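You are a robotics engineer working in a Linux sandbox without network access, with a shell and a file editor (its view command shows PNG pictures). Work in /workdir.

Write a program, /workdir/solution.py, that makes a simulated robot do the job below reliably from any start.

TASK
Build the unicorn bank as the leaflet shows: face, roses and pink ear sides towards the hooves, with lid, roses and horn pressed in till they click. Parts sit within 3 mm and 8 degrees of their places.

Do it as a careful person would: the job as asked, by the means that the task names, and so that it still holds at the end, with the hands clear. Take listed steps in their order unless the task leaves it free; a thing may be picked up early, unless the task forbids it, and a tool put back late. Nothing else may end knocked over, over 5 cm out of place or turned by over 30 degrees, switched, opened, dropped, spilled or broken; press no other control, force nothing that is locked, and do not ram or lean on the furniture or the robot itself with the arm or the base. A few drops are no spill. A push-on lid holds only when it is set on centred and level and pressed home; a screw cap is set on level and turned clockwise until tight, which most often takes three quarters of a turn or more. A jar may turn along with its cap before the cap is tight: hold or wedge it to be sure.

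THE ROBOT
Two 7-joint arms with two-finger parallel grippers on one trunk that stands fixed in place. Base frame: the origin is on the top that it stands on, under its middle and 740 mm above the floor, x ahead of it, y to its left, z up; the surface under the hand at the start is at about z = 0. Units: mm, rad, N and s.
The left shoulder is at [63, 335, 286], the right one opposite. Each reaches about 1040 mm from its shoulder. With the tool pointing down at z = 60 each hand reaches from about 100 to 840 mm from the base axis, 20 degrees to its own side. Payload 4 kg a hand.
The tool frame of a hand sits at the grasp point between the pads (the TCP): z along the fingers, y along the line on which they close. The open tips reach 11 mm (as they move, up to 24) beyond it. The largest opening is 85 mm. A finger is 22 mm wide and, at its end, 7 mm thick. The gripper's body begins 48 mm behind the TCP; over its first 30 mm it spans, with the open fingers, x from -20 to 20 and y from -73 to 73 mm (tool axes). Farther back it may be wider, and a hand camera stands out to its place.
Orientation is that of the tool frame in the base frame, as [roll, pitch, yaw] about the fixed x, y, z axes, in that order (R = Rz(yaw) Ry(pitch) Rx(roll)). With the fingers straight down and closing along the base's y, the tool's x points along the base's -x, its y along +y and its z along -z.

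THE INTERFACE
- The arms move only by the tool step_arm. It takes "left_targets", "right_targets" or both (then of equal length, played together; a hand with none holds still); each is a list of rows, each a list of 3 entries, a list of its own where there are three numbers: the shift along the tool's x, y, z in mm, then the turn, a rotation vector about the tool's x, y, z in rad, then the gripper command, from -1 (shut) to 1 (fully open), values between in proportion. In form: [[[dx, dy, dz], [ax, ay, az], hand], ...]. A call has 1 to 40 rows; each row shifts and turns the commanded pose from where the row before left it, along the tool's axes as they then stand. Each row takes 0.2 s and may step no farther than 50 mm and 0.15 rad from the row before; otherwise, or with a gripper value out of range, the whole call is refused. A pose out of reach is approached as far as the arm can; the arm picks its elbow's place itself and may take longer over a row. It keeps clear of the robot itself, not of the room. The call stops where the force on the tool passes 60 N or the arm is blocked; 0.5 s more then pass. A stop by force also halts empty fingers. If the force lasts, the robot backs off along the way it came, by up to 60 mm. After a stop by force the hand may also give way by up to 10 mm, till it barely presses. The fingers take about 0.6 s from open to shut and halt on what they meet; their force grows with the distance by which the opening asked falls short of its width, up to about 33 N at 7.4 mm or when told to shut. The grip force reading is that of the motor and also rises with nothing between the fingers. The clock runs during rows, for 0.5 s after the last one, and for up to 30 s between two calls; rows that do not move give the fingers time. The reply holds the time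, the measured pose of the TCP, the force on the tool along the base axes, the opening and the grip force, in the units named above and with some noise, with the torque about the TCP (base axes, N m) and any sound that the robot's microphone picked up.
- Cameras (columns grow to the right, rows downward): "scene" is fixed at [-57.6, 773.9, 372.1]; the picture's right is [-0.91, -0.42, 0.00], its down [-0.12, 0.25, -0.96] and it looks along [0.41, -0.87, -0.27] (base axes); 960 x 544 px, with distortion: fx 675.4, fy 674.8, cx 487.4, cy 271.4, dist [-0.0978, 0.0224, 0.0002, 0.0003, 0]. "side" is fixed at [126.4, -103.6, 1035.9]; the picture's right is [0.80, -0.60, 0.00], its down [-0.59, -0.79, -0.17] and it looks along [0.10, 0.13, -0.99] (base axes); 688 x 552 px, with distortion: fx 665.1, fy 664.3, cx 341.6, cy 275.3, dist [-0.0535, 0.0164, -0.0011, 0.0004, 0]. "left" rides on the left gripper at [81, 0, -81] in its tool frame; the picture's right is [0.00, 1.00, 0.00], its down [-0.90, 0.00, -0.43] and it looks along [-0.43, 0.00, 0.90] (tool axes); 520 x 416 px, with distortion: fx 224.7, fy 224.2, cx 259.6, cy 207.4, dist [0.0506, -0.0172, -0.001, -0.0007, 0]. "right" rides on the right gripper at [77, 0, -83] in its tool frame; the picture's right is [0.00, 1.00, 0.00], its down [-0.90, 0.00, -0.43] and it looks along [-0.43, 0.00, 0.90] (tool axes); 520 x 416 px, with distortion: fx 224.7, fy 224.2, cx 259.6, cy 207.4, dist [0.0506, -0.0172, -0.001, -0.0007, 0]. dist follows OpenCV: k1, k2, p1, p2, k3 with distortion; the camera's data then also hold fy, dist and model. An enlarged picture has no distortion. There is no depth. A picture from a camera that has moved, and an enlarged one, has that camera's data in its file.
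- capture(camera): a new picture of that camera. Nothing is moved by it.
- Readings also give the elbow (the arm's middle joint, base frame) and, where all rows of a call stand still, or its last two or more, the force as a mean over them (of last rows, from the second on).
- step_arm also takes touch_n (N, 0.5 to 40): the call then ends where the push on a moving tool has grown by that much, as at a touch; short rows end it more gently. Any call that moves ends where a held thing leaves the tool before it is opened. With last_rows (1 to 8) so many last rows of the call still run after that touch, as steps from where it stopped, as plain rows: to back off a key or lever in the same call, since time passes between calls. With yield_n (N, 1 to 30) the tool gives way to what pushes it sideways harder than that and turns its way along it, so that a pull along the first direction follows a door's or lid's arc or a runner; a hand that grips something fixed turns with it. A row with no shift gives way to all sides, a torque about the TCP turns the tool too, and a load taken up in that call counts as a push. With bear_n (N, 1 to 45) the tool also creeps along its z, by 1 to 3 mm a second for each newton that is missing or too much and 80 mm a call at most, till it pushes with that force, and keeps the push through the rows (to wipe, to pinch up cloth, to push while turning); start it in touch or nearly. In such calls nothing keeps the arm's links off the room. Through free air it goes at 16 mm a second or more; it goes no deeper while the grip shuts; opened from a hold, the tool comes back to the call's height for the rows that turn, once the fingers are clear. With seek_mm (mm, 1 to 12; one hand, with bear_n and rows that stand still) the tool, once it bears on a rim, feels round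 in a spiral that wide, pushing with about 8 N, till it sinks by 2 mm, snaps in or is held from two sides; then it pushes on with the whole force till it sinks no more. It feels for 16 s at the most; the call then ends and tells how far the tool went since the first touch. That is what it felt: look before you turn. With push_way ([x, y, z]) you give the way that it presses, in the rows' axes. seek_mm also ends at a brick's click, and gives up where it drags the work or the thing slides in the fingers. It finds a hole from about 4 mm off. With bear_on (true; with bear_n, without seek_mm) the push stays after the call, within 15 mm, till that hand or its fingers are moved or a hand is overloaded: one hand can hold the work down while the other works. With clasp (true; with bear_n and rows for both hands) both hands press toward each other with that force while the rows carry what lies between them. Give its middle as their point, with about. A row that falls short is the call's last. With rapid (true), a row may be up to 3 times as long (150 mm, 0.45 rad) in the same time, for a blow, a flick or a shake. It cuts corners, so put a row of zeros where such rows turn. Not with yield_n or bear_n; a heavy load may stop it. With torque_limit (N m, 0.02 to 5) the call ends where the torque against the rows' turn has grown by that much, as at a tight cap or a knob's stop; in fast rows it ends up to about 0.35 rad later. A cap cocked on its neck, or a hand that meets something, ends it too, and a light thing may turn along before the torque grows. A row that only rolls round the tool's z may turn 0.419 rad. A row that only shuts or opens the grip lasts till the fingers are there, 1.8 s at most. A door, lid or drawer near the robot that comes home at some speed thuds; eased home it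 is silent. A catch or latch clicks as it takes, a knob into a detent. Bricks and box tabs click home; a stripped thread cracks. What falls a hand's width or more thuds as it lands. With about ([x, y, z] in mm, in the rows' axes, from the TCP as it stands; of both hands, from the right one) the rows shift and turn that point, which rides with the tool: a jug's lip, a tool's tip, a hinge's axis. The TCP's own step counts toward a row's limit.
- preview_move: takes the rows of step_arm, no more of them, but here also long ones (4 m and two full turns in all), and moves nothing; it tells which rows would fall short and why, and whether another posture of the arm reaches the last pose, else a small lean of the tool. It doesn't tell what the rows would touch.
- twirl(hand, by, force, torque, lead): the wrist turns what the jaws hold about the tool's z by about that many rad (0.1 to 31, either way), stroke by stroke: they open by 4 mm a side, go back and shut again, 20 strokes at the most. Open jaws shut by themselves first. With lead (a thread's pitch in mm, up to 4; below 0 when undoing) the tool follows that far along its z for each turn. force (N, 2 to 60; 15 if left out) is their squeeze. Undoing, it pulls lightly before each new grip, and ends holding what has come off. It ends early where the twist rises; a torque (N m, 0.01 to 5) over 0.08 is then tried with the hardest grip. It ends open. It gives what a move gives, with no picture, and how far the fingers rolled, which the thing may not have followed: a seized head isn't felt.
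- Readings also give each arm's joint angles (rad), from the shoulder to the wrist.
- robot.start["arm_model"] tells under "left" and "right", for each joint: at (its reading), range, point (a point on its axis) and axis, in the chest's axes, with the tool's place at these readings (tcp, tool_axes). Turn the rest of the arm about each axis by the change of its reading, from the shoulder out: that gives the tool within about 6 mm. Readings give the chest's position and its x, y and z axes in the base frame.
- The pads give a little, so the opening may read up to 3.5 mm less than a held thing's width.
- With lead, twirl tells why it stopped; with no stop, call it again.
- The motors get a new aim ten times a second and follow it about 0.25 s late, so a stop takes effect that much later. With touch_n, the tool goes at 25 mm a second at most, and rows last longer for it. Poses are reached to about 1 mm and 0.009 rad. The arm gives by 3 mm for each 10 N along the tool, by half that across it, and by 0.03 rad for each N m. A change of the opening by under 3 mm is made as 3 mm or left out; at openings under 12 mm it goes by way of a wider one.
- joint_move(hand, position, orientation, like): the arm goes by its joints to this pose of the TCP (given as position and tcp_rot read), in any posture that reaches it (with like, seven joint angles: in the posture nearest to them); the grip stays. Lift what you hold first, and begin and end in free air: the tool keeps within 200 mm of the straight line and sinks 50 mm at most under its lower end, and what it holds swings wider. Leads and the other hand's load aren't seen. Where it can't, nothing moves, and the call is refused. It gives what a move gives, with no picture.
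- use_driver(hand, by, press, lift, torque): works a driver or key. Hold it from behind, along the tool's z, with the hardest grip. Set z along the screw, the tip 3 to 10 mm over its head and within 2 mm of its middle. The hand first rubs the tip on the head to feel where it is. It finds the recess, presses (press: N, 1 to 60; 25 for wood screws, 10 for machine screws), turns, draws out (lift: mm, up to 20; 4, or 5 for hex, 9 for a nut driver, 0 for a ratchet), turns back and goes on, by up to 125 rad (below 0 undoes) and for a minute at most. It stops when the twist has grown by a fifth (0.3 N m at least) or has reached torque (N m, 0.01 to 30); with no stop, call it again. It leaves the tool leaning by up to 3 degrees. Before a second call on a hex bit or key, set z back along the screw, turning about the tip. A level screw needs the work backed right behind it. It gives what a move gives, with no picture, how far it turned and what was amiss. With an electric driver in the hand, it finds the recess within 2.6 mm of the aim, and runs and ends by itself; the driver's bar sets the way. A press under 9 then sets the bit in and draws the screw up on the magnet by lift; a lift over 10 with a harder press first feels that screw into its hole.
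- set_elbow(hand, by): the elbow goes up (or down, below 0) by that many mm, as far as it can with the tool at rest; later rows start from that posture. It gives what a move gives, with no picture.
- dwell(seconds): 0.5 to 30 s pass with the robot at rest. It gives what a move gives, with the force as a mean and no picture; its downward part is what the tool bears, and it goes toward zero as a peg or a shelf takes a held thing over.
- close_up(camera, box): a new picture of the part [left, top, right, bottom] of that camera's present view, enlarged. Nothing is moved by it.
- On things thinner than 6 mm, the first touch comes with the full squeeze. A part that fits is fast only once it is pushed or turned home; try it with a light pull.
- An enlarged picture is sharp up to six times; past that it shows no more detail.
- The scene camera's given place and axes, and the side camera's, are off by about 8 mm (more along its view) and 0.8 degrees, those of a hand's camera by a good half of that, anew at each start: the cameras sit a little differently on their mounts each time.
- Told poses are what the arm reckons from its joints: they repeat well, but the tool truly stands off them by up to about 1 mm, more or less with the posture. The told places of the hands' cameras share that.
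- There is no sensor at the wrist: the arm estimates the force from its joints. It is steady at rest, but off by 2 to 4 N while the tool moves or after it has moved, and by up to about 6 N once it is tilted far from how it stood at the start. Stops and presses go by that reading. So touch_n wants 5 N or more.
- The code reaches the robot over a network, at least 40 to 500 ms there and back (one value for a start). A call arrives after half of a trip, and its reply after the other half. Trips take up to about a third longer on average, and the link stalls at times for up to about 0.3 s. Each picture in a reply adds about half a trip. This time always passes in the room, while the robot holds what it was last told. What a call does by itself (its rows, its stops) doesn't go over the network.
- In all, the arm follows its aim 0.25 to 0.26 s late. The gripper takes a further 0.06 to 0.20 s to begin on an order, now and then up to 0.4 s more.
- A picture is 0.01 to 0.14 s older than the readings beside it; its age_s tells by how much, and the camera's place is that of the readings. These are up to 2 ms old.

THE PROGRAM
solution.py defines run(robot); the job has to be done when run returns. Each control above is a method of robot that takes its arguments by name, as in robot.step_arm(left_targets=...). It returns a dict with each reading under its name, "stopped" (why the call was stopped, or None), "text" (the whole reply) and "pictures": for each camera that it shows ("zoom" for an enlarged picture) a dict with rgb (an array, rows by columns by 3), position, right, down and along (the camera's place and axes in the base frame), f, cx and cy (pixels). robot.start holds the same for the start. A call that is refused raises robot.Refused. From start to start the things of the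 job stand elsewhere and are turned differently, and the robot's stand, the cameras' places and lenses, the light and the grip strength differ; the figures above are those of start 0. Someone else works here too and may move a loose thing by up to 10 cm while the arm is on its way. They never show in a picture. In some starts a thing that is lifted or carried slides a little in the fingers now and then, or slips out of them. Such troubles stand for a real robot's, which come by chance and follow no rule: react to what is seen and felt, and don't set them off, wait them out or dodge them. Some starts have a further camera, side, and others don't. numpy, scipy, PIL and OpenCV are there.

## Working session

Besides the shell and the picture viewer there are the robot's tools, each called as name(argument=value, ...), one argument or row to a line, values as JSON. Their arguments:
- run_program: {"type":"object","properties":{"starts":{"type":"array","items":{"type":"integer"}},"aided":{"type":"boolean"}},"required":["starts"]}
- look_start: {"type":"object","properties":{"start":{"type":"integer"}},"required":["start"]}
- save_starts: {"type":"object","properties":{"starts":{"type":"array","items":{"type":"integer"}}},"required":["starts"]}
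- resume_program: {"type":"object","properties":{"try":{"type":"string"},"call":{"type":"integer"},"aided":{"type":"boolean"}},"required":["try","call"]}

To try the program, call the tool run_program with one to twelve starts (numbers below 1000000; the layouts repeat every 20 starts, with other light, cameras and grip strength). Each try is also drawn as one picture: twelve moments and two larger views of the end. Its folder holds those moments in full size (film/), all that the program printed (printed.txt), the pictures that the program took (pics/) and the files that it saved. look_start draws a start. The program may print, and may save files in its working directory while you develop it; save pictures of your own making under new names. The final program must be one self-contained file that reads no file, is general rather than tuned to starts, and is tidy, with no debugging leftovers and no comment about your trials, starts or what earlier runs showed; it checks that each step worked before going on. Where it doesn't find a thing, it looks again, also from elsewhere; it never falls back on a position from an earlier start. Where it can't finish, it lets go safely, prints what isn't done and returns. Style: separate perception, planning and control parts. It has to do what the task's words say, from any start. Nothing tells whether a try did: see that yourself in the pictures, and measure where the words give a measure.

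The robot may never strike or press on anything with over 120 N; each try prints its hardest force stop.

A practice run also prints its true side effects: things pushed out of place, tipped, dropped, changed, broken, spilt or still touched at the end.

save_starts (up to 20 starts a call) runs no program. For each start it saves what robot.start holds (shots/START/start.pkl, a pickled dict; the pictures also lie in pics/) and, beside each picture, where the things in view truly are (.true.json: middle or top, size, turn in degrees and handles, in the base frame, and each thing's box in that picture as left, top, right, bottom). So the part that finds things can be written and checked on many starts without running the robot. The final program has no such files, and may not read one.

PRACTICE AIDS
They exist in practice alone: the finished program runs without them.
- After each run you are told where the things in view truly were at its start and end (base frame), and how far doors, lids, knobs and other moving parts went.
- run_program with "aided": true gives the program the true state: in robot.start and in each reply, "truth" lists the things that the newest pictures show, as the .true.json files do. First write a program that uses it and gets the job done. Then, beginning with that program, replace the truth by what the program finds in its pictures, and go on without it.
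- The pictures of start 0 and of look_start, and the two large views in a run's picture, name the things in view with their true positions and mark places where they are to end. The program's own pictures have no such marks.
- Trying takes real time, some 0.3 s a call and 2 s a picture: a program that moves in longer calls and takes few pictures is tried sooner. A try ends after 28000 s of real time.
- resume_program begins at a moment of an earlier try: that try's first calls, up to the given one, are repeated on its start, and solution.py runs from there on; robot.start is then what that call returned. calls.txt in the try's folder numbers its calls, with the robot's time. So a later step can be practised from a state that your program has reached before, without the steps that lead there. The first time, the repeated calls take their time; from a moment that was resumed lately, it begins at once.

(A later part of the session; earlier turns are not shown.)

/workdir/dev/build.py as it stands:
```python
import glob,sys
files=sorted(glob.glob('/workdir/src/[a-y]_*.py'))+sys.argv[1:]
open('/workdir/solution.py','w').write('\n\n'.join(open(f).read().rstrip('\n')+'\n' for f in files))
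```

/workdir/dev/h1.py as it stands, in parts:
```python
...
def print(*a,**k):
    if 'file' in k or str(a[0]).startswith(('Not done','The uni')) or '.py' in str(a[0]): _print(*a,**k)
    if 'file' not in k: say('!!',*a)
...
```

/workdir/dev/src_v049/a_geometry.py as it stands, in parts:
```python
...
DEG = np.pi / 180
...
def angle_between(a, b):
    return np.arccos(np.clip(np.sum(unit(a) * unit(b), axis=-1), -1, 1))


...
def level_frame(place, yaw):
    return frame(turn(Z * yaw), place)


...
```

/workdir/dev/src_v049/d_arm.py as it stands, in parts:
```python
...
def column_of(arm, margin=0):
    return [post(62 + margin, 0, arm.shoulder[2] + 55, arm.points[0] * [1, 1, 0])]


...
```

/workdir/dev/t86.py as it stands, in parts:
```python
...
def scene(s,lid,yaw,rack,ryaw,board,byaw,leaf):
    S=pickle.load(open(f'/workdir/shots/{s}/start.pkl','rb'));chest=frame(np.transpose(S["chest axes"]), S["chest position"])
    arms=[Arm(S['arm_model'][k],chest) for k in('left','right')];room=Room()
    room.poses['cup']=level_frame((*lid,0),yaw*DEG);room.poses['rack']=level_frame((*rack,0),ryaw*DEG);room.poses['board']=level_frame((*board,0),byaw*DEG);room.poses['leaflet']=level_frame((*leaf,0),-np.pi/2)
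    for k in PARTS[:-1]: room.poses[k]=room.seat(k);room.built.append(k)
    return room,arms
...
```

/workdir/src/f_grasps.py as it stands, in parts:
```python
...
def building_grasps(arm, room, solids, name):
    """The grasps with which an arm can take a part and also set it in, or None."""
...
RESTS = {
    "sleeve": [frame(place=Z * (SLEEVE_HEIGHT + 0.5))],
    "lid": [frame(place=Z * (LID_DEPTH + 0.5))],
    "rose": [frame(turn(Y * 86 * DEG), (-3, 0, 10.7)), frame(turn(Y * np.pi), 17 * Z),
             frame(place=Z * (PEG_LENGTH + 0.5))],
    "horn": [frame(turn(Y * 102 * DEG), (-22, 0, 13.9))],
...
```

```bash
cd /workdir && cat src/f_grasps.py
```

```text
# ======================================================================================
# Planning: viewpoints and grasps
# ======================================================================================

def tilted_tools(yaws, tilts):
    """Tool orientations, by degrees of yaw and of tilt towards the camera's side."""
    return np.array([turn(Z * yaw * DEG) @ turn(Y * tilt * DEG) @ DOWN
                     for yaw in yaws for tilt in tilts])


def upright_tools(place, yaws=range(0, 360, 15)):
    return np.array([frame(rotation, place) for rotation in tilted_tools(yaws, [0])])


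def viewpoints(camera, point, span, solids):
    """Tool poses from which the camera has the point that far off, clear of the fingers.

    With them come the directions from the point to the camera, and costs for blocked sight
    and for low fingers.
    """
    mark = camera.mount[:3, 3] + span * unit(Z - 0.2 * X)
    tools = np.array([frame(rotation, point - rotation @ mark)
                      for rotation in tilted_tools(range(0, 360, 20), range(-45, 46, 15))])
    lines = unit((tools @ camera.mount)[:, :3, 3] - point)
    sight = as_spheres(point + lines[:, None] * np.arange(22, 130, 8)[:, None])
    blocked = np.clip(1 - gaps(sight, solids).min(1) / 12, 0, 1)
    return tools, lines, 4 * blocked + (np.maximum(0, 110 - tools[:, 2, 3]) / 40) ** 2


def crowding(directions, others, least):
    """By how much each direction comes nearer to some others than that angle."""
    return sum(np.maximum(0, least - angle_between(directions, other)) for other in others)


def peeks(camera, hover, points, blockers):
    """Poses beside and above a hovering tool, with costs for what they hide of some points."""
    shifts = grid(range(-120, 121, 40), range(-120, 121, 40), (0, 50, 100))
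    tools, costs = np.array([shifted(hover, shift) for shift in shifts]), norm(shifts) / 100
    for index, tool in enumerate(tools):
        eye = (tool @ camera.mount)[:3, 3]
        local = apply(inverse(tool @ camera.mount), points)
        seen = np.all(np.abs(local[:, :2]) < local[:, 2:] * [0.95, 0.75], axis=1)
        for pose, boxes in blockers:
            seen &= ~hidden(eye, points, tool @ pose, boxes)
        steepness = angle_between(eye - points.mean(0), Z)
        costs[index] += 8 * (1 - seen.mean()) + 6 * max(0, steepness - 50 * DEG)
    return tools, costs


Span = namedtuple("Span", "wide tight loose")
Span.__doc__ = "The openings asked for going round a part, for holding it and for letting it go."
SPANS = {"sleeve": Span(30, 0, 22), "lid": Span(24, 3, 22), "rose": Span(30, 17.4, 26),
         "ear": Span(18, 0, 14), "horn": Span(30, 16.4, 24)}
EDGEWISE = Span(32, 18.5, 26.5)         # for an ear that is taken by its edges

Grasps = namedtuple("Grasps", "poses costs span")
Grasps.__doc__ = "Tool poses in a part's frame, what each costs, and the openings for them."

# For each kind of part: the height above its seat at which it enters the bank, and the depths
# at which it may be let go, the best first.
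ENTRIES = {"sleeve": (86.0, (67,)), "lid": (CUP_HEIGHT + LID_DEPTH - LID_SEAT, (6,)),
           "rose": (PEG_LENGTH, (7, 5.5, 4)), "ear": (EAR_TAB[1], (10, 7, 4)),
           "horn": (PEG_LENGTH, (7, 5.5, 4))}
HOVER = 55.0                            # hands come straight down from so high


def gathered(choices, span):
    """Grasps from pairs of a pose and a cost."""
    choices = list(choices)
    return Grasps(np.reshape([pose for pose, _ in choices], (-1, 4, 4)),
                  np.array([cost for _, cost in choices], float), span)


def pinch(point, pointing, closing, depth, width, offset=0.0):
    """The tool pose at which the pads hold a point, so far from their tips and middles."""
    across = np.cross(closing, pointing)
    return frame(np.column_stack([across, closing, pointing]),
                 point + pointing * (depth - fingertip(width)) - across * offset)


def sleeve_grasps():
    """Pinches on the wall, by preference upright and with a cheek towards the camera."""
    for angle, side, tilt in grid(np.arange(0, 360, 15) * DEG, (-1, 1), (-20 * DEG, 0, 20 * DEG)):
        closing = side * heading(angle)
        grasp = pinch(47.0 * heading(angle), turn(closing * tilt) @ -Z, closing, 13.0, 4.0)
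        camera = apply(grasp, 80 * X) * [1, 1, 0]
        yield grasp, 2 * abs(tilt) + 1.5 * (angle_between(camera, -Y) > 60 * DEG)


def lid_grasps():
    """Pinches on the mane's sides, by preference upright and with the holes in sight."""
    for side, tilt in grid((-1, 1), np.arange(-60, 61, 15) * DEG):
        pointing = turn(X * tilt) @ -Z
        depth = (12.0 - 0.5 * PAD_WIDTH * abs(np.sin(tilt))) / np.cos(tilt)
        grasp = pinch(MANE_FOOT + 15.5 * Z, pointing, side * X, depth, MANE_SIZE[0])
        yield grasp, 1.5 * tilt ** 2 + (grasp[1, 0] > 0) * (0.4 + 4 * max(0, tilt))


def ear_grasps(tilts):
    """Pinches on the faces, by preference deep and from the tip."""
    for side, tilt, depth in grid((-1, 1), np.array(tilts) * DEG, (10, 4)):
        grasp = pinch(19 * Z, turn(Y * -side * tilt) @ -Z, side * Y, depth, EAR_THICKNESS)
        yield grasp, 2 * tilt ** 2 + 0.1 * (10 - depth)


def edge_grasps(slants, sides=(1,)):
    """Pinches on an ear's edges where it is widest, slanting in from its tip over one face.

    A corner of each pad holds it.  Side 1 has the camera at the tab.
    """
    for face, slant, side in grid((-1, 1), slants, sides):
        pointing, height = turn(X * face * slant * DEG) @ -Z, 24 if slant == 90 else 12
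        grasp = pinch(height * Z, pointing, -side * face * X, 0, 22.0, -side * PAD_WIDTH / 2)
        yield grasp, 0.02 * slant


def peg_grasps(kind, slants, sides=(1,)):
    """Pinches across a turned body, slanting in from its top; side 1 has the camera at the peg.

    The best ones have the body's axis deep between the pads, and low down on the body.
    """
    levels = np.arange(0.0, 32 if kind == "horn" else 15)
    for slant, side, height, reach in grid(slants, sides, levels[1:-1:2], np.arange(-4, 7, 1.5)):
        pointing = turn(Y * -slant * DEG) @ -Z
        grasp = pinch(height * Z + reach * X, pointing, side * Y, 0, 19.0)
        axis = apply(inverse(grasp), levels[:, None] * Z)
        inside = np.minimum(PAD_WIDTH / 2 - np.abs(axis[:, 0]), fingertip(19.0) - axis[:, 2])
        firm = levels[inside > 2.5]
        if len(firm) >= 4:
            yield grasp, 0.1 * max(0, firm[0] - 3) + 0.3 * max(0, 6.5 - inside.max())


def tip_grasps():
    """Pinches on the horn's thin end, for when it leans between other things."""
    for slant, side, height in grid(range(15, 106, 15), (1, -1), range(22, 47, 4)):
        pointing = turn(Y * -slant * DEG) @ -Z
        yield pinch(height * Z + 4 * X, pointing, side * Y, 0, 19.0), 0.15 * height


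def clearing_grasps(name, pose, opening):
    """Pinches from any side that may get a small part out of a corner."""
    points = apply(pose, surface_points(SHAPES[kind_of(name)]))
    body = apply(pose, (8 if is_turned(name) else 14) * Z)
    for yaw, tilt, offset in grid(range(0, 360, 15), range(-60, 61, 20), (-7, 0, 7)):
        closing = heading(yaw * DEG)
        pointing = turn(closing * tilt * DEG) @ -Z
        local = apply(inverse(pinch(body, pointing, closing, 0, opening, offset)), points)
        between = local[np.abs(local[:, 0]) < PAD_WIDTH / 2 + 2, 1]
        middle = body + closing * (between.min() + between.max()) / 2
        for depth in (6, 3, 0) if np.ptp(between) < opening - 3 else ():
            grasp = inverse(pose) @ pinch(middle, pointing, closing, depth, opening - 5, offset)
            askew = abs(grasp[2, 1]) if is_turned(name) else 8 * abs(grasp[0, 1] * grasp[2, 1])
            yield grasp, 0.1 * abs(offset) + 0.3 * (6 - depth) + askew


def usual_grasps(name):
    """The sets of grasps with which a part may be set in, the best first."""
    kind = kind_of(name)
    choices = {"sleeve": sleeve_grasps(), "lid": lid_grasps(),
               "rose": peg_grasps("rose", (45, 60, 72)), "ear": ear_grasps(range(-60, 61, 15)),
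               "horn": peg_grasps("horn", (40, 50, 60, 70))}[kind]
    yield gathered(choices, SPANS[kind])
    if kind == "ear":
        yield gathered(edge_grasps((30, 40, 50, 60)), EDGEWISE)


def spins(name, step):
    """The turns about its own z that leave a part the same."""
    angles = np.arange(0, 360 if is_turned(name) else 1, step) * DEG
    return np.array([level_frame((0, 0, 0), angle) for angle in angles])


def seatings(room, name, step):
    """The poses at which a part may be let go in the bank, and costs for the shallow ones."""
    (entry, depths), poses = ENTRIES[kind_of(name)], room.seat(name) @ spins(name, step)
    return (np.vstack([raised(poses, entry - depth) for depth in depths]),
            np.repeat(0.3 * (depths[0] - np.array(depths)), len(poses)))


def lift_at_bank(name):
    return HOVER + ENTRIES[kind_of(name)][1][0]


def costing(grasps, costs):
    """The grasps with some costs added, but for those that become impossible."""
    costs = grasps.costs + costs
    return Grasps(grasps.poses[np.isfinite(costs)], costs[np.isfinite(costs)], grasps.span)


def all_round(grasps, name, pose):
    """The grasps from every side of a turned part, beginning with the side that is up."""
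    spun = spins(name, 12)
    if is_turned(name):
        spun = level_frame((0, 0, 0), np.arctan2(-pose[2, 1], -pose[2, 0])) @ spun
    return Grasps((spun @ grasps.poses[:, None]).reshape(-1, 4, 4),
                  grasps.costs.repeat(len(spun)), grasps.span)


def lean_costs(tools):
    """Tools have to point downward, by preference with their fingers at the same height."""
    return np.where(tools[:, 2, 2] < -0.4, 4 * tools[:, 2, 1] ** 2, np.inf)


def for_taking(arm, solids, pose, grasps):
    """Those grasps with which an arm can take a part at that pose."""
    wide = grasps.span.wide
    between = as_spheres(grid(np.linspace(-0.5, 0.5, 5) * PAD_WIDTH,
                              np.linspace(-0.5, 0.5, 9) * wide,
                              fingertip(wide) - np.array([0, 6, 12])))
    grasps = costing(grasps, lean_costs(pose @ grasps.poses))
    grasps = costing(grasps, site_costs(arm, pose @ grasps.poses, wide, solids, HOVER))
    alone = gaps(carried(pose @ grasps.poses, between), solids, 1).min(1) > 0
    return costing(grasps, np.where(alone, 0, np.inf))


def for_setting(arm, room, solids, name, grasps):
    """Those grasps with which an arm can set a part in."""
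    poses, depth_costs = seatings(room, name, 20)
    tools = (poses @ grasps.poses[:, None]).reshape(-1, 4, 4)
    costs = site_costs(arm, tools, grasps.span.loose, solids, lift_at_bank(name))
    if name == "horn":                  # among all the others, it needs some room to spare
        fingers = carried(tools[np.isfinite(costs)], finger_points(grasps.span.loose))
        costs[np.isfinite(costs)] += 4 * (gaps(fingers, solids, 2).min(1) < 1)
    return costing(grasps, (costs.reshape(-1, len(poses)) + depth_costs).min(1))


def first_usable(sets):
    return next((grasps for grasps in sets if len(grasps.costs)), None)


def building_grasps(arm, room, solids, name):
    """The grasps with which an arm can take a part and also set it in, or None."""
    pose = room.poses[name]
    return first_usable(
        for_taking(arm, solids, pose,
                   all_round(for_setting(arm, room, solids, name, grasps), name, pose))
        for grasps in usual_grasps(name))


# The ways in which each kind of part may be let go a little above the table, the best first.
# A rose or the horn that lies has its x pointing down.  An ear that is let go at a lean, on its
# tab or on an edge, falls on its back.
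ON_ITS_BACK = frame(turn(X * -90 * DEG), (0, -14, 2.5))
ON_ITS_FACE = frame(turn(X * 90 * DEG), (0, 14, 2.5))
ON_ITS_TAB = frame(turn(X * -16 * DEG), (0, -15, EAR_TAB[1] + 0.5))
ON_AN_EDGE = [frame(turn(Y * roll * DEG), 11 * Z) @ ON_ITS_BACK for roll in (-60, 60)]
RESTS = {
    "sleeve": [frame(place=Z * (SLEEVE_HEIGHT + 0.5))],
    "lid": [frame(place=Z * (LID_DEPTH + 0.5))],
    "rose": [frame(turn(Y * 86 * DEG), (-3, 0, 10.7)), frame(turn(Y * np.pi), 17 * Z),
             frame(place=Z * (PEG_LENGTH + 0.5))],
    "horn": [frame(turn(Y * 102 * DEG), (-22, 0, 13.9))],
    "ear": [ON_ITS_BACK, ON_ITS_TAB, *ON_AN_EDGE, ON_ITS_FACE],
}
RELAYING = 18.0                         # what it costs to lay a part down once more


def for_resting(rest, grasps):
    """Those grasps that leave room for the table when their part rests so."""
    tools = rest @ grasps.poses
    return costing(grasps, lean_costs(tools) + hand_costs(tools, grasps.span.wide, [TABLE], HOVER))


def tipping_grasps():
    """The grasps with which an ear that lies on its face can be stood on its tab."""
    return for_resting(ON_ITS_TAB, gathered(edge_grasps(range(30, 51, 5), (1, -1)), EDGEWISE))


def shifting_grasps(arm, room, solids, name):
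    """The grasps with which an arm can take a part to lay it down afresh, or None."""
    pose, kind = room.poses[name], kind_of(name)
    if is_turned(name):
        across = gathered(peg_grasps(kind, range(60, 136, 15), (1, -1)), SPANS[kind])
        across = costing(across, hand_costs(RESTS[kind][0] @ across.poses, 26, [TABLE], HOVER)
                         + (across.poses[:, 2, 0] > 0))
        sets, openings = [all_round(across, name, pose)], (27, 34)
        if name == "horn" and pose[2, 2] > 0:
            sets.append(all_round(gathered(tip_grasps(), SPANS[kind]), name, pose))
    elif kind == "ear":
        sets = [gathered(ear_grasps(range(-105, 106, 15)), SPANS[kind]),
                *([tipping_grasps()] if pose[2, 1] > 0.5 else []),
                gathered(edge_grasps(range(30, 91, 15), (1, -1)), EDGEWISE)]
        openings = (34,)
    else:
        sets, openings = usual_grasps(name), ()
    sets = itertools.chain(sets, (
        gathered(clearing_grasps(name, pose, wide), Span(wide, wide - 9.5, wide))
        for wide in openings))
    return first_usable(for_taking(arm, solids, pose, grasps) for grasps in sets)


def free_places(arm, room, name, tried):
    """The best places on bare table for a part, as level poses, and their costs.

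    Those near the places that have been tried count for less.
    """
    places = grid(range(170, 451, 35), range(-455, 561, 35), (0,))
    tools = np.vstack([upright_tools(place + 30 * Z, (0, 90, 180, 270)) for place in places])
    reach = posture_costs(arm, tools, SURROUNDINGS, HOVER)[1].reshape(len(places), -1).min(1)
    spare = gaps(as_spheres(places + 8 * Z, EXTENTS[kind_of(name)][1]), room.things([name]), 45)
    costs = ((45 - spare) / 12 + norm(places - room.poses[name][:3, 3]) / 150
             + np.maximum(0, 240 - norm(places)) / 50
             + sum(3 * (norm((places - place)[:, :2]) < 75) for place in tried))
    costs[(spare < 5) | np.isinf(reach)] = np.inf
    best, yaws = (costs + reach).argsort()[:30], np.arange(0, 360, 30) * DEG
    return (np.array([level_frame(place, yaw) for place in places[best] for yaw in yaws]),
            costs[best].repeat(len(yaws)))


def retaking_costs(arm, solids, places, rest, sets):
    """What it costs to take a part that rests so at each place, with the best of some grasps."""
    grasps = first_usable(for_resting(rest, grasps) for grasps in sets)
    if grasps is None:
        return np.full(len(places), np.inf)
    tools = places @ rest @ grasps.poses[grasps.costs.argmin()]
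    return grasps.costs.min() + site_costs(arm, tools, grasps.span.wide, solids, HOVER)


def rebuilding_costs(arms, room, name, places, rest):
    """What it costs to build in a part that rests so at each place; the first arm is preferred."""
    costs = [np.full(len(places), RELAYING)]
    for arm, other, extra in zip(arms, arms[::-1], (0, 2)):
        solids = room.solids([name]) + column_of(other, 15)
        sets = (for_setting(arm, room, solids, name, grasps) for grasps in usual_grasps(name))
        costs.append(extra + retaking_costs(arm, solids, places, rest, sets))
    return np.min(costs, axis=0)


def sequel_costs(arms, room, name, places):
    """For each way of resting in turn: what it costs to go on with a part left so at each place."""
    if name not in EAR_SLOTS:
        return [rebuilding_costs(arms, room, name, places, rest) for rest in RESTS[kind_of(name)]]
    on_its_back = rebuilding_costs(arms, room, name, places, ON_ITS_BACK)
    tipping = retaking_costs(arms[0], room.solids([name]) + column_of(arms[1], 15), places,
                             ON_ITS_FACE, [tipping_grasps()])
    return [RELAYING + np.minimum(RELAYING, tipping) if rest is ON_ITS_FACE else on_its_back
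            for rest in RESTS["ear"]]


def resting_tools(arms, room, name, grip, opening, tried):
    """Tool poses at which to lay a held part down so that it is easily built in, and costs."""
    places, place_costs = free_places(arms[0], room, name, tried)
    tools, costs, pointing = [], [], inverse(grip)[:3, 2]
    spin = level_frame((0, 0, 0), -np.arctan2(pointing[1], pointing[0]) * is_turned(name))
    for rank, (rest, sequel) in enumerate(zip(RESTS[kind_of(name)],
                                              sequel_costs(arms, room, name, places))):
        tool = rest @ spin @ inverse(grip)
        drop = max(0, 1 - apply(tool, finger_points(opening)[:, :3])[:, 2].min())
        tools.append(places @ raised(tool, drop))
        costs.append(place_costs + 2 * rank + 0.3 * drop + lean_costs(tool[None]) + sequel)
    if name in SEATS:                   # failing those, it is set straight down and may topple
        body = apply(frame(DOWN) @ grip, surface_points(SHAPES[kind_of(name)]))
        height = 1 + max(-body[:, 2].min(), fingertip(opening))
        tools.append(places @ frame(DOWN, height * Z - body.mean(0) * [1, 1, 0]))
        costs.append(place_costs + 3 * RELAYING)
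    return np.vstack(tools), np.concatenate(costs)


def floor_under(body):
    """The height of what a part lies on, given some points round it."""
    return max((top for top in (BOARD_TOP, LID_SEAT) if top < body[:, 2].min() + 7), default=0)


def sliding_ways(solids, name, pose):
    """Level shifts that take a small part into the open, the best first.

    A rose or the horn should go the way that it points, so that it neither rolls nor jams.
    """
    body = apply(pose, surface_points(SHAPES[kind_of(name)]))
    floor = floor_under(body)
    around = np.vstack([circle(radius, middle_of(name, pose) * [1, 1, 0] + (floor + rise) * Z, 24)
                        for radius, rise in ((12, 2), (24, 2), (36, 2), (50, 30), (70, 50))])
    body[:, 2] = np.maximum(body[:, 2], floor + 2)
    ways = np.array([heading(angle * DEG) * length
                     for angle, length in grid(range(0, 360, 20), (30, 45))])
    paths = as_spheres(body + ways[:, None, None] * np.linspace(0, 1, 9)[:, None, None])
    depths = np.maximum(0, -gaps(paths, solids, 0)).max(2)
    crowded = (gaps(as_spheres(around + ways[:, None]), solids, 1) < 0).mean(1)
    return ways[np.argsort(0.5 * (depths.max(1) - depths[:, 0]) + 12 * crowded + norm(ways) / 60
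                           + 0.5 * is_turned(name) * angle_between(ways, pose[:3, 2]))]


def tools_on(pose, rotations):
    """Tool poses at which shut fingertips are just above an ear."""
    lowest = fingertip(0) * Z - np.sign(rotations[:, 2, :1].round(2)) * PAD_WIDTH / 2 * X
    return np.array([frame(rotation, apply(pose, height * Z) + 3 * Z - rotation @ tip)
                     for height in (14, 4, 24) for rotation, tip in zip(rotations, lowest)])


def tools_behind(name, pose, rotations, way):
    """Tool poses at which shut fingertips stand just behind a rose or the horn, on its way."""
    body, ahead = apply(pose, surface_points(SHAPES[kind_of(name)])), unit(way)
    middle, tools = body.mean(0), []
    for rotation in rotations:
        tips = (finger_points(0)[:, :3] - fingertip(0) * Z) @ rotation.T
        rise = tips[:, 2].min()
        lead = (tips[tips[:, 2] < rise + 22] @ ahead).max() - ((body - middle) @ ahead).min() + 2
        place = (middle - lead * ahead) * [1, 1, 0] + (floor_under(body) + 4 - rise) * Z
        tools.append(frame(rotation, place - rotation @ (fingertip(0) * Z)))
    return np.array(tools)


def sliding_tools(arm, solids, name, pose):
    """A way to slide a small part, the tool poses from which that can be done, and their costs."""
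    rotations = tilted_tools(range(0, 360, 30), (-40, -20, 0, 20, 40))
    for way in sliding_ways(solids, name, pose)[:20]:
        tools = tools_behind(name, pose, rotations, way) if is_turned(name) else \
            tools_on(pose, rotations)
        stops = [np.array([shifted(tool, shift) for tool in tools])
                 for shift in np.linspace(0 * way, way, 5)]
        costs = (3 * angle_between(tools[:, :3, 2], -Z)
                 + 0.4 * (np.arange(len(tools)) // len(rotations))
                 + np.mean([site_costs(arm, stop, 0, solids, HOVER) for stop in stops], axis=0))
        if np.isfinite(costs).any():
            return way, tools, costs
    raise OutOfReach("there is no way to slide it")


def pressing_tools(room, name):
    """Upright poses at which shut fingertips are just above the spot where a part is pressed."""
    spot = {"lid": (0, -8, 0), "rose": (0, 0, 16), "horn": (0, 0, 59.5)}[kind_of(name)]
    tools = upright_tools(apply(room.poses[name], spot) + Z * (fingertip(0) + 4))
    return tools @ frame(place=Y * PAD_THICKNESS / 2 * (name == "horn"))


def next_peck(tool, name, misses):
    """The level shift at which to try a seat next, when the part has missed it at these.

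    A part is least sure to be where it seems in the plane of the pads, and a round one
    tends to sit a little deep between them.
    """
    closing = unit(tool[:3, 1] * [1, 1, 0])
    steps = grid(np.arange(-7, 7.1, 0.5), np.arange(-4, 4.1, 0.5))
    shifts = steps @ [np.cross(closing, Z), closing]
    likeliest, doubt, play = ((1, 0), (4, 2), 1.3) if is_turned(name) else ((0, 0), (4, 1.6), 1.0)

    def enters(shift):
        return 1 / (1 + (norm(shifts - shift) / play) ** 6)

    belief = (1 + norm((steps - likeliest) / doubt) ** 2) ** -3
    for miss in misses:
        belief *= 1 - 0.95 * enters(miss * [1, 1, 0])
    return max(shifts, key=lambda shift: enters(shift) @ belief)
```

```bash
cd /workdir && cat src/g_control.py; cat dev/t86.py
```

```text
# ======================================================================================
# Control
# ======================================================================================

SHORTFALL = 4.3                         # by so much, at least, an opening is too small for a part


class Rig:
    """The robot: its newest readings and its two hands."""

    def __init__(self, robot):
        self.robot = robot
        self.readings = dict(robot.start)
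        self.hands = [Hand(self, side) for side in ("left", "right")]
        self.clicks = 0                 # how many snaps the microphone has picked up
        self.strength = 16.0            # the hardest grip so far (N)

    def call(self, control, **arguments):
        try:
            reply = getattr(self.robot, control)(**arguments)
        except self.robot.Refused as refusal:
            raise Refusal(f"{control} was refused: {refusal}") from refusal
        self.readings.update(reply)
        self.strength = max(self.strength, *(hand.reading("finger_force") for hand in self.hands))
        self.clicks += any(sound in str(reply.get("heard")) for sound in ("snap", "click"))
        return reply


class Hand:
    """One arm with its gripper and its camera."""

    def __init__(self, rig, side):
        self.rig, self.side = rig, side
        start = rig.readings
        chest = frame(np.transpose(start["chest axes"]), start["chest position"])
        self.arm = Arm(start["arm_model"][side], chest)
        self.camera = Camera(start["pictures"][side], self.pose)
        self.aim = self.pose            # the commanded pose, from which rows count
        self.asked = self.opening       # the commanded opening
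        self.hover = None               # the height from which the hand has come down
        self.trail = []                 # the postures from which it has travelled
        self.held = None                # the name of the part in the fingers
        self.grip = None                # that part's pose in the tool's frame
        self.span = None                # the openings with which it is handled

    def reading(self, name):
        return np.array(self.rig.readings[f"{self.side}_{name}"], float)

    @property
    def pose(self):
        return frame(Rotation.from_euler("xyz", self.reading("tcp_rot")).as_matrix(),
                     self.reading("position"))

    @property
    def opening(self):
        return float(self.reading("grip_width"))

    @property
    def force(self):
        return self.reading("wrist_force")

    @property
    def posture(self):
        return self.reading("joint angles")

    @property
    def other(self):
        return next(hand for hand in self.rig.hands if hand is not self)

    def play(self, steps, **options):
        """Run rows of (shift, turn) at the commanded opening."""
        command = float(np.clip(2 * self.asked / MAX_OPENING - 1, -1, 1))
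        rows = [[list(map(float, shift)), list(map(float, spin)), command] for shift, spin in steps]
        return self.rig.call("step_arm", **{f"{self.side}_targets": rows}, **options)

    def move(self, goal, pace=30.0, **options):
        """Go straight to a pose by so many mm a row; tells whether nothing stopped the hand."""
        way = difference(self.aim, goal)
        count = int(min(40, max(norm(way[:3]) / pace, norm(way[3:]) / 0.1) + 1))
        spin = self.aim[:3, :3].T @ way[3:] / count
        steps = [((self.aim[:3, :3] @ turn(spin * row)).T @ way[:3] / count, spin)
                 for row in range(count)]
        reply = self.play(steps, **options)
        self.aim = self.pose if reply["stopped"] else goal
        if "out of reach" in reply["text"]:
            self.swing_to(self.posture, self.pose)
            raise OutOfReach(f"the {self.side} arm came to the end of its reach")
        return not reply["stopped"]

    def shift(self, way, pace=30.0, **options):
        return self.move(shifted(self.aim, way), pace, **options)

    def rest(self, rows=3, **options):
        return self.play([((0, 0, 0), (0, 0, 0))] * rows, **options)

    def set_opening(self, opening):
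        if opening != self.asked:
            self.asked = opening
            self.rest(1)

    def squeeze(self, first):
        """Shut on a part with about 15 N, trying an opening first."""
        shortfall = max(SHORTFALL, 0.6 + 100 / self.rig.strength)
        for opening in np.arange(first + SHORTFALL - shortfall, 0, -SHORTFALL):
            self.set_opening(opening)
            if self.grips():
                break
        width = self.opening
        if abs(width - shortfall - self.asked) > 0.7:
            self.set_opening(width + 3)
            self.set_opening(max(0, width - shortfall))

    def grips(self):
        return self.opening > self.asked + 1

    def swing_to(self, posture, pose=None):
        """Move by the joints; a move that is refused is tried in halves."""
        pose = self.arm.place(posture)[0] if pose is None else pose
        try:
            reply = self.rig.call(
                "joint_move", hand=self.side, position=pose[:3, 3].tolist(), like=posture.tolist(),
                orientation=Rotation.from_matrix(pose[:3, :3]).as_euler("xyz").tolist())
        except Refusal:
            if stride(self.posture, posture) < 0.3:
                raise
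            self.swing_to((self.posture + posture) / 2)
            return self.swing_to(posture, pose)
        self.aim = self.pose if reply["stopped"] else pose
        if reply["stopped"]:
            raise Trouble(f"the {self.side} arm stopped on its way: {reply['stopped']}")

    def follow(self, route, goal):
        """Go through a chain of postures, the last of which is at the goal."""
        for posture in route[:-1]:
            self.swing_to(posture)
        self.swing_to(route[-1], goal)

    def picture(self, box, of=None):
        """An enlarged picture; what the hand holds blocks it, unless it is a picture of that."""
        reply = self.rig.call("close_up", camera=self.side, box=box)
        blockers = [(hand.pose @ pose, boxes) for hand in self.rig.hands
                    for pose, boxes in hand.blockers(of)]
        return View(reply["pictures"]["zoom"], self.camera, self.pose, blockers)

    def load(self):
        """The solids of the held part, in the tool's frame."""
        return [] if self.held is None else placed(self.grip, SHAPES[kind_of(self.held)])

    def blockers(self, of=None):
        return [(np.eye(4), finger_boxes(self.opening))] + \
            [boxes_of(solid) for solid in self.load() if of != self.held]

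    def look_at(self, point, radius, of=None):
        """A picture of a ball round that point."""
        ring = circle(radius, count=8) @ (self.pose @ self.camera.mount)[:3, :3].T + point
        return self.picture(self.camera.box(self.pose, ring), of)

    def obstacles(self, room, without=()):
        return room.solids((self.held, *without)) + arm_solids(self.other.arm, self.other.posture)

    def router(self, room):
        load = [] if self.held is None else surface_points(self.load())
        return Router(self.arm, self.obstacles(room), self.opening, load)

    def travel(self, room, tools, costs=0.0, lift=0.0, opening=None, among=()):
        """Go to the height above the best of some tool poses, and return that pose.

        The fingers may come down among the named things.
        """
        router, self.hover = self.router(room), None
        for _ in range(3):
            start = self.posture
            for tool, route in routes_to(router, start, tools, costs, opening or self.opening,
                                         lift, self.obstacles(room, among)):
                try:
                    self.trail += [start, *route[:-1]]
                    self.follow(route, raised(tool, lift))
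                    self.hover = self.aim[2, 3]
                    return tool
                except Refusal:
                    if stride(start, self.posture) > 0.05:
                        break
            else:
                break
        raise OutOfReach(f"no clear way for the {self.side} hand")

    def retrace(self, room):
        """Go back to the last posture of its trail that is still in reach."""
        router = self.router(room)
        while self.trail:
            posture = self.trail.pop()
            if stride(self.posture, posture) > 0.1 and router.passable(self.posture, posture):
                return self.follow(router.in_legs([self.posture, posture]), None)
        raise OutOfReach(f"the {self.side} hand has no way out")

    def line_up(self, goal, height, within=0.5):
        """Come down to a height above a pose, and take out what the joints leave off."""
        goal, offset = raised(goal, height), np.zeros(6)
        for _ in range(2):
            if not (self.move(raised(nudged(goal, offset), 8), 10, touch_n=12)
                    and self.shift(-8 * Z, 2.7, touch_n=8)):
                raise Trouble(f"the {self.side} hand met something on its way down")
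            error = difference(self.pose, goal)
            if norm(error[:2]) < within and norm(error[3:]) < within / 50:
                break
            offset += error * 0.9

    def leave(self):
        """Go straight back up to where the hand came down from, slowly at first."""
        for most, pace in ((12, 3), (100, 15), (100, 15)):
            if self.hover is not None and self.hover - self.aim[2, 3] > 3:
                self.shift(min(most, self.hover - self.aim[2, 3]) * Z, pace)
        self.hover = None
from pu import *
import time
def uview(r,n,opening=20):
    s=int(r.split('start')[1]);f=[p for p in pics(r) if p[0]==n][0][2]
    d=json.load(open(f[:-4]+'.json'));d=d.get('camera',d);d['rgb']=cv2.imread(f)[...,::-1]
    return d
def mkview(r,n,side,opening=20):
    d=uview(r,n);C=cams(int(r.split('start')[1]))[side]
    u,_,vt=np.linalg.svd(np.column_stack([d[k] for k in('right','down','along')]))
    tool=frame(u@vt,d['position'])@inverse(C.mount);C.calibrated=True
    return View(d,C,tool,[(tool,finger_boxes(opening))])
def scene(s,lid,yaw,rack,ryaw,board,byaw,leaf):
    S=pickle.load(open(f'/workdir/shots/{s}/start.pkl','rb'));chest=frame(np.transpose(S["chest axes"]), S["chest position"])
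    arms=[Arm(S['arm_model'][k],chest) for k in('left','right')];room=Room()
    room.poses['cup']=level_frame((*lid,0),yaw*DEG);room.poses['rack']=level_frame((*rack,0),ryaw*DEG);room.poses['board']=level_frame((*board,0),byaw*DEG);room.poses['leaflet']=level_frame((*leaf,0),-np.pi/2)
    for k in PARTS[:-1]: room.poses[k]=room.seat(k);room.built.append(k)
    return room,arms
if __name__=='__main__':
    room,arms=scene(125,(271,-57),-84,(256,-254),-95,(238,182),-93,(425,-29));arm=arms[1]
    solids=room.solids(['horn'])+column_of(arms[0],15)
    G=next(usual_grasps('horn'));F=for_setting(arm,room,solids,'horn',G);print(len(G.costs),len(F.costs))
    for n in (450,474,496,521,527,532,537):
        v=mkview('049_start125',n,'right');best=None
        for g in G.poses[::3]:
            f=fit_outline(peg_model('horn'),v.tool@inverse(g),[v],(3,2,1.5,1,.6))
            if best is None or f.support>best.support: best=f
        g=inverse(best.pose)@v.tool;print(n,round(best.support,2),'tip in horn',(g[:3,3]+g[:3,2]*23).round(1),'slant',round(np.degrees(angle_between(g[:3,2],-Z))),pp(v.tool) if 'pp' in globals() else v.tool[:3,3].round())
    for g,c in sorted(zip(F.poses,F.costs),key=lambda x:x[1])[::max(1,len(F.costs)//40)]:
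        out=[]
        for dz,rot in((0,0),(1.5,0),(0,3),(0,-3)):
            gg=raised(g,-dz)@frame(turn(Y*rot*DEG));out.append(np.isfinite(for_setting(arm,room,solids,'horn',Grasps(gg[None],np.zeros(1),G.span)).costs).sum())
        print((g[:3,3]+g[:3,2]*fingertip(19)).round(1),round(np.degrees(angle_between(g[:3,2],-Z))),round(c,1),out)
```

```bash
cd /workdir/dev && cat > t92.py <<'EOF'
from t86 import *
room,arms=scene(125,(271,-57),-84,(256,-254),-95,(238,182),-93,(418,-34));arm=arms[1];arms=arms[::-1]
solids=room.solids(['horn'])+column_of(arms[1],15)
for xy in((430,-400),(380,-477)):
  for yaw in (0,90,180,270):
    room.poses['horn']=level_frame((*xy,0),yaw*DEG)@RESTS['horn'][0]
    t=time.time();G=building_grasps(arm,room,solids,'horn')
    print(xy,yaw,round(time.time()-t,1),None if G is None else [((g[:3,3]+g[:3,2]*23).round().tolist(),round(np.degrees(angle_between(g[:3,2],-Z))),round(c,1)) for g,c in sorted(zip(G.poses,G.costs),key=lambda x:x[1])[:3]])
EOF
cat pu.py | head -30; cd /workdir; python3 dev/build.py; cd dev; python3 t92.py
```

```text
"""pu.py cols width run:from:to[:step]  (pictures of an unlogged run, by call number)"""
from lib import *
def pics(r):
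    run='/workdir/runs/'+r
    calls=[l.split() for l in open(run+'/calls.txt') if l.split() and l.split()[0].isdigit()]
    cu=[(int(c[0]),float(c[1])) for c in calls if c[3]=='close_up']
    F=sorted(glob.glob(run+'/pics/*_zoom.png'),key=lambda f:int(os.path.basename(f).split('_')[0]))
    assert len(F)==len(cu),(len(F),len(cu))
    return [(n,t,f) for (n,t),f in zip(cu,F)]
if __name__=='__main__':
    cols,w=int(sys.argv[1]),int(sys.argv[2]);ims=[]
    for a in sys.argv[3:]:
        r,lo,hi,*st=a.split(':')
        for n,t,f in [p for p in pics(r) if int(lo)<=p[0]<=int(hi)][::int(st[0]) if st else 1]:
            im=cv2.imread(f);cv2.putText(im,f'{r[-3:]}:{n} {t:.0f}s',(4,30),0,1.1,(0,255,0),2);ims.append(im)
    mont(ims,cols=cols,size=(w,int(w*.8)));print(len(ims))
(430, -400) 0 14.6 None
(430, -400) 90 14.5 [([-1.0, 0.0, 11.0], 50, np.float64(14.6))]
(430, -400) 180 14.4 None
(430, -400) 270 13.7 None
(380, -477) 0 13.2 None
(380, -477) 90 11.7 [([-3.0, 0.0, 21.0], 40, np.float64(7.3)), ([-1.0, 0.0, 21.0], 40, np.float64(7.3)), ([-1.0, 0.0, 19.0], 40, np.float64(7.5))]
(380, -477) 180 15.5 None
(380, -477) 270 15.7 None
```

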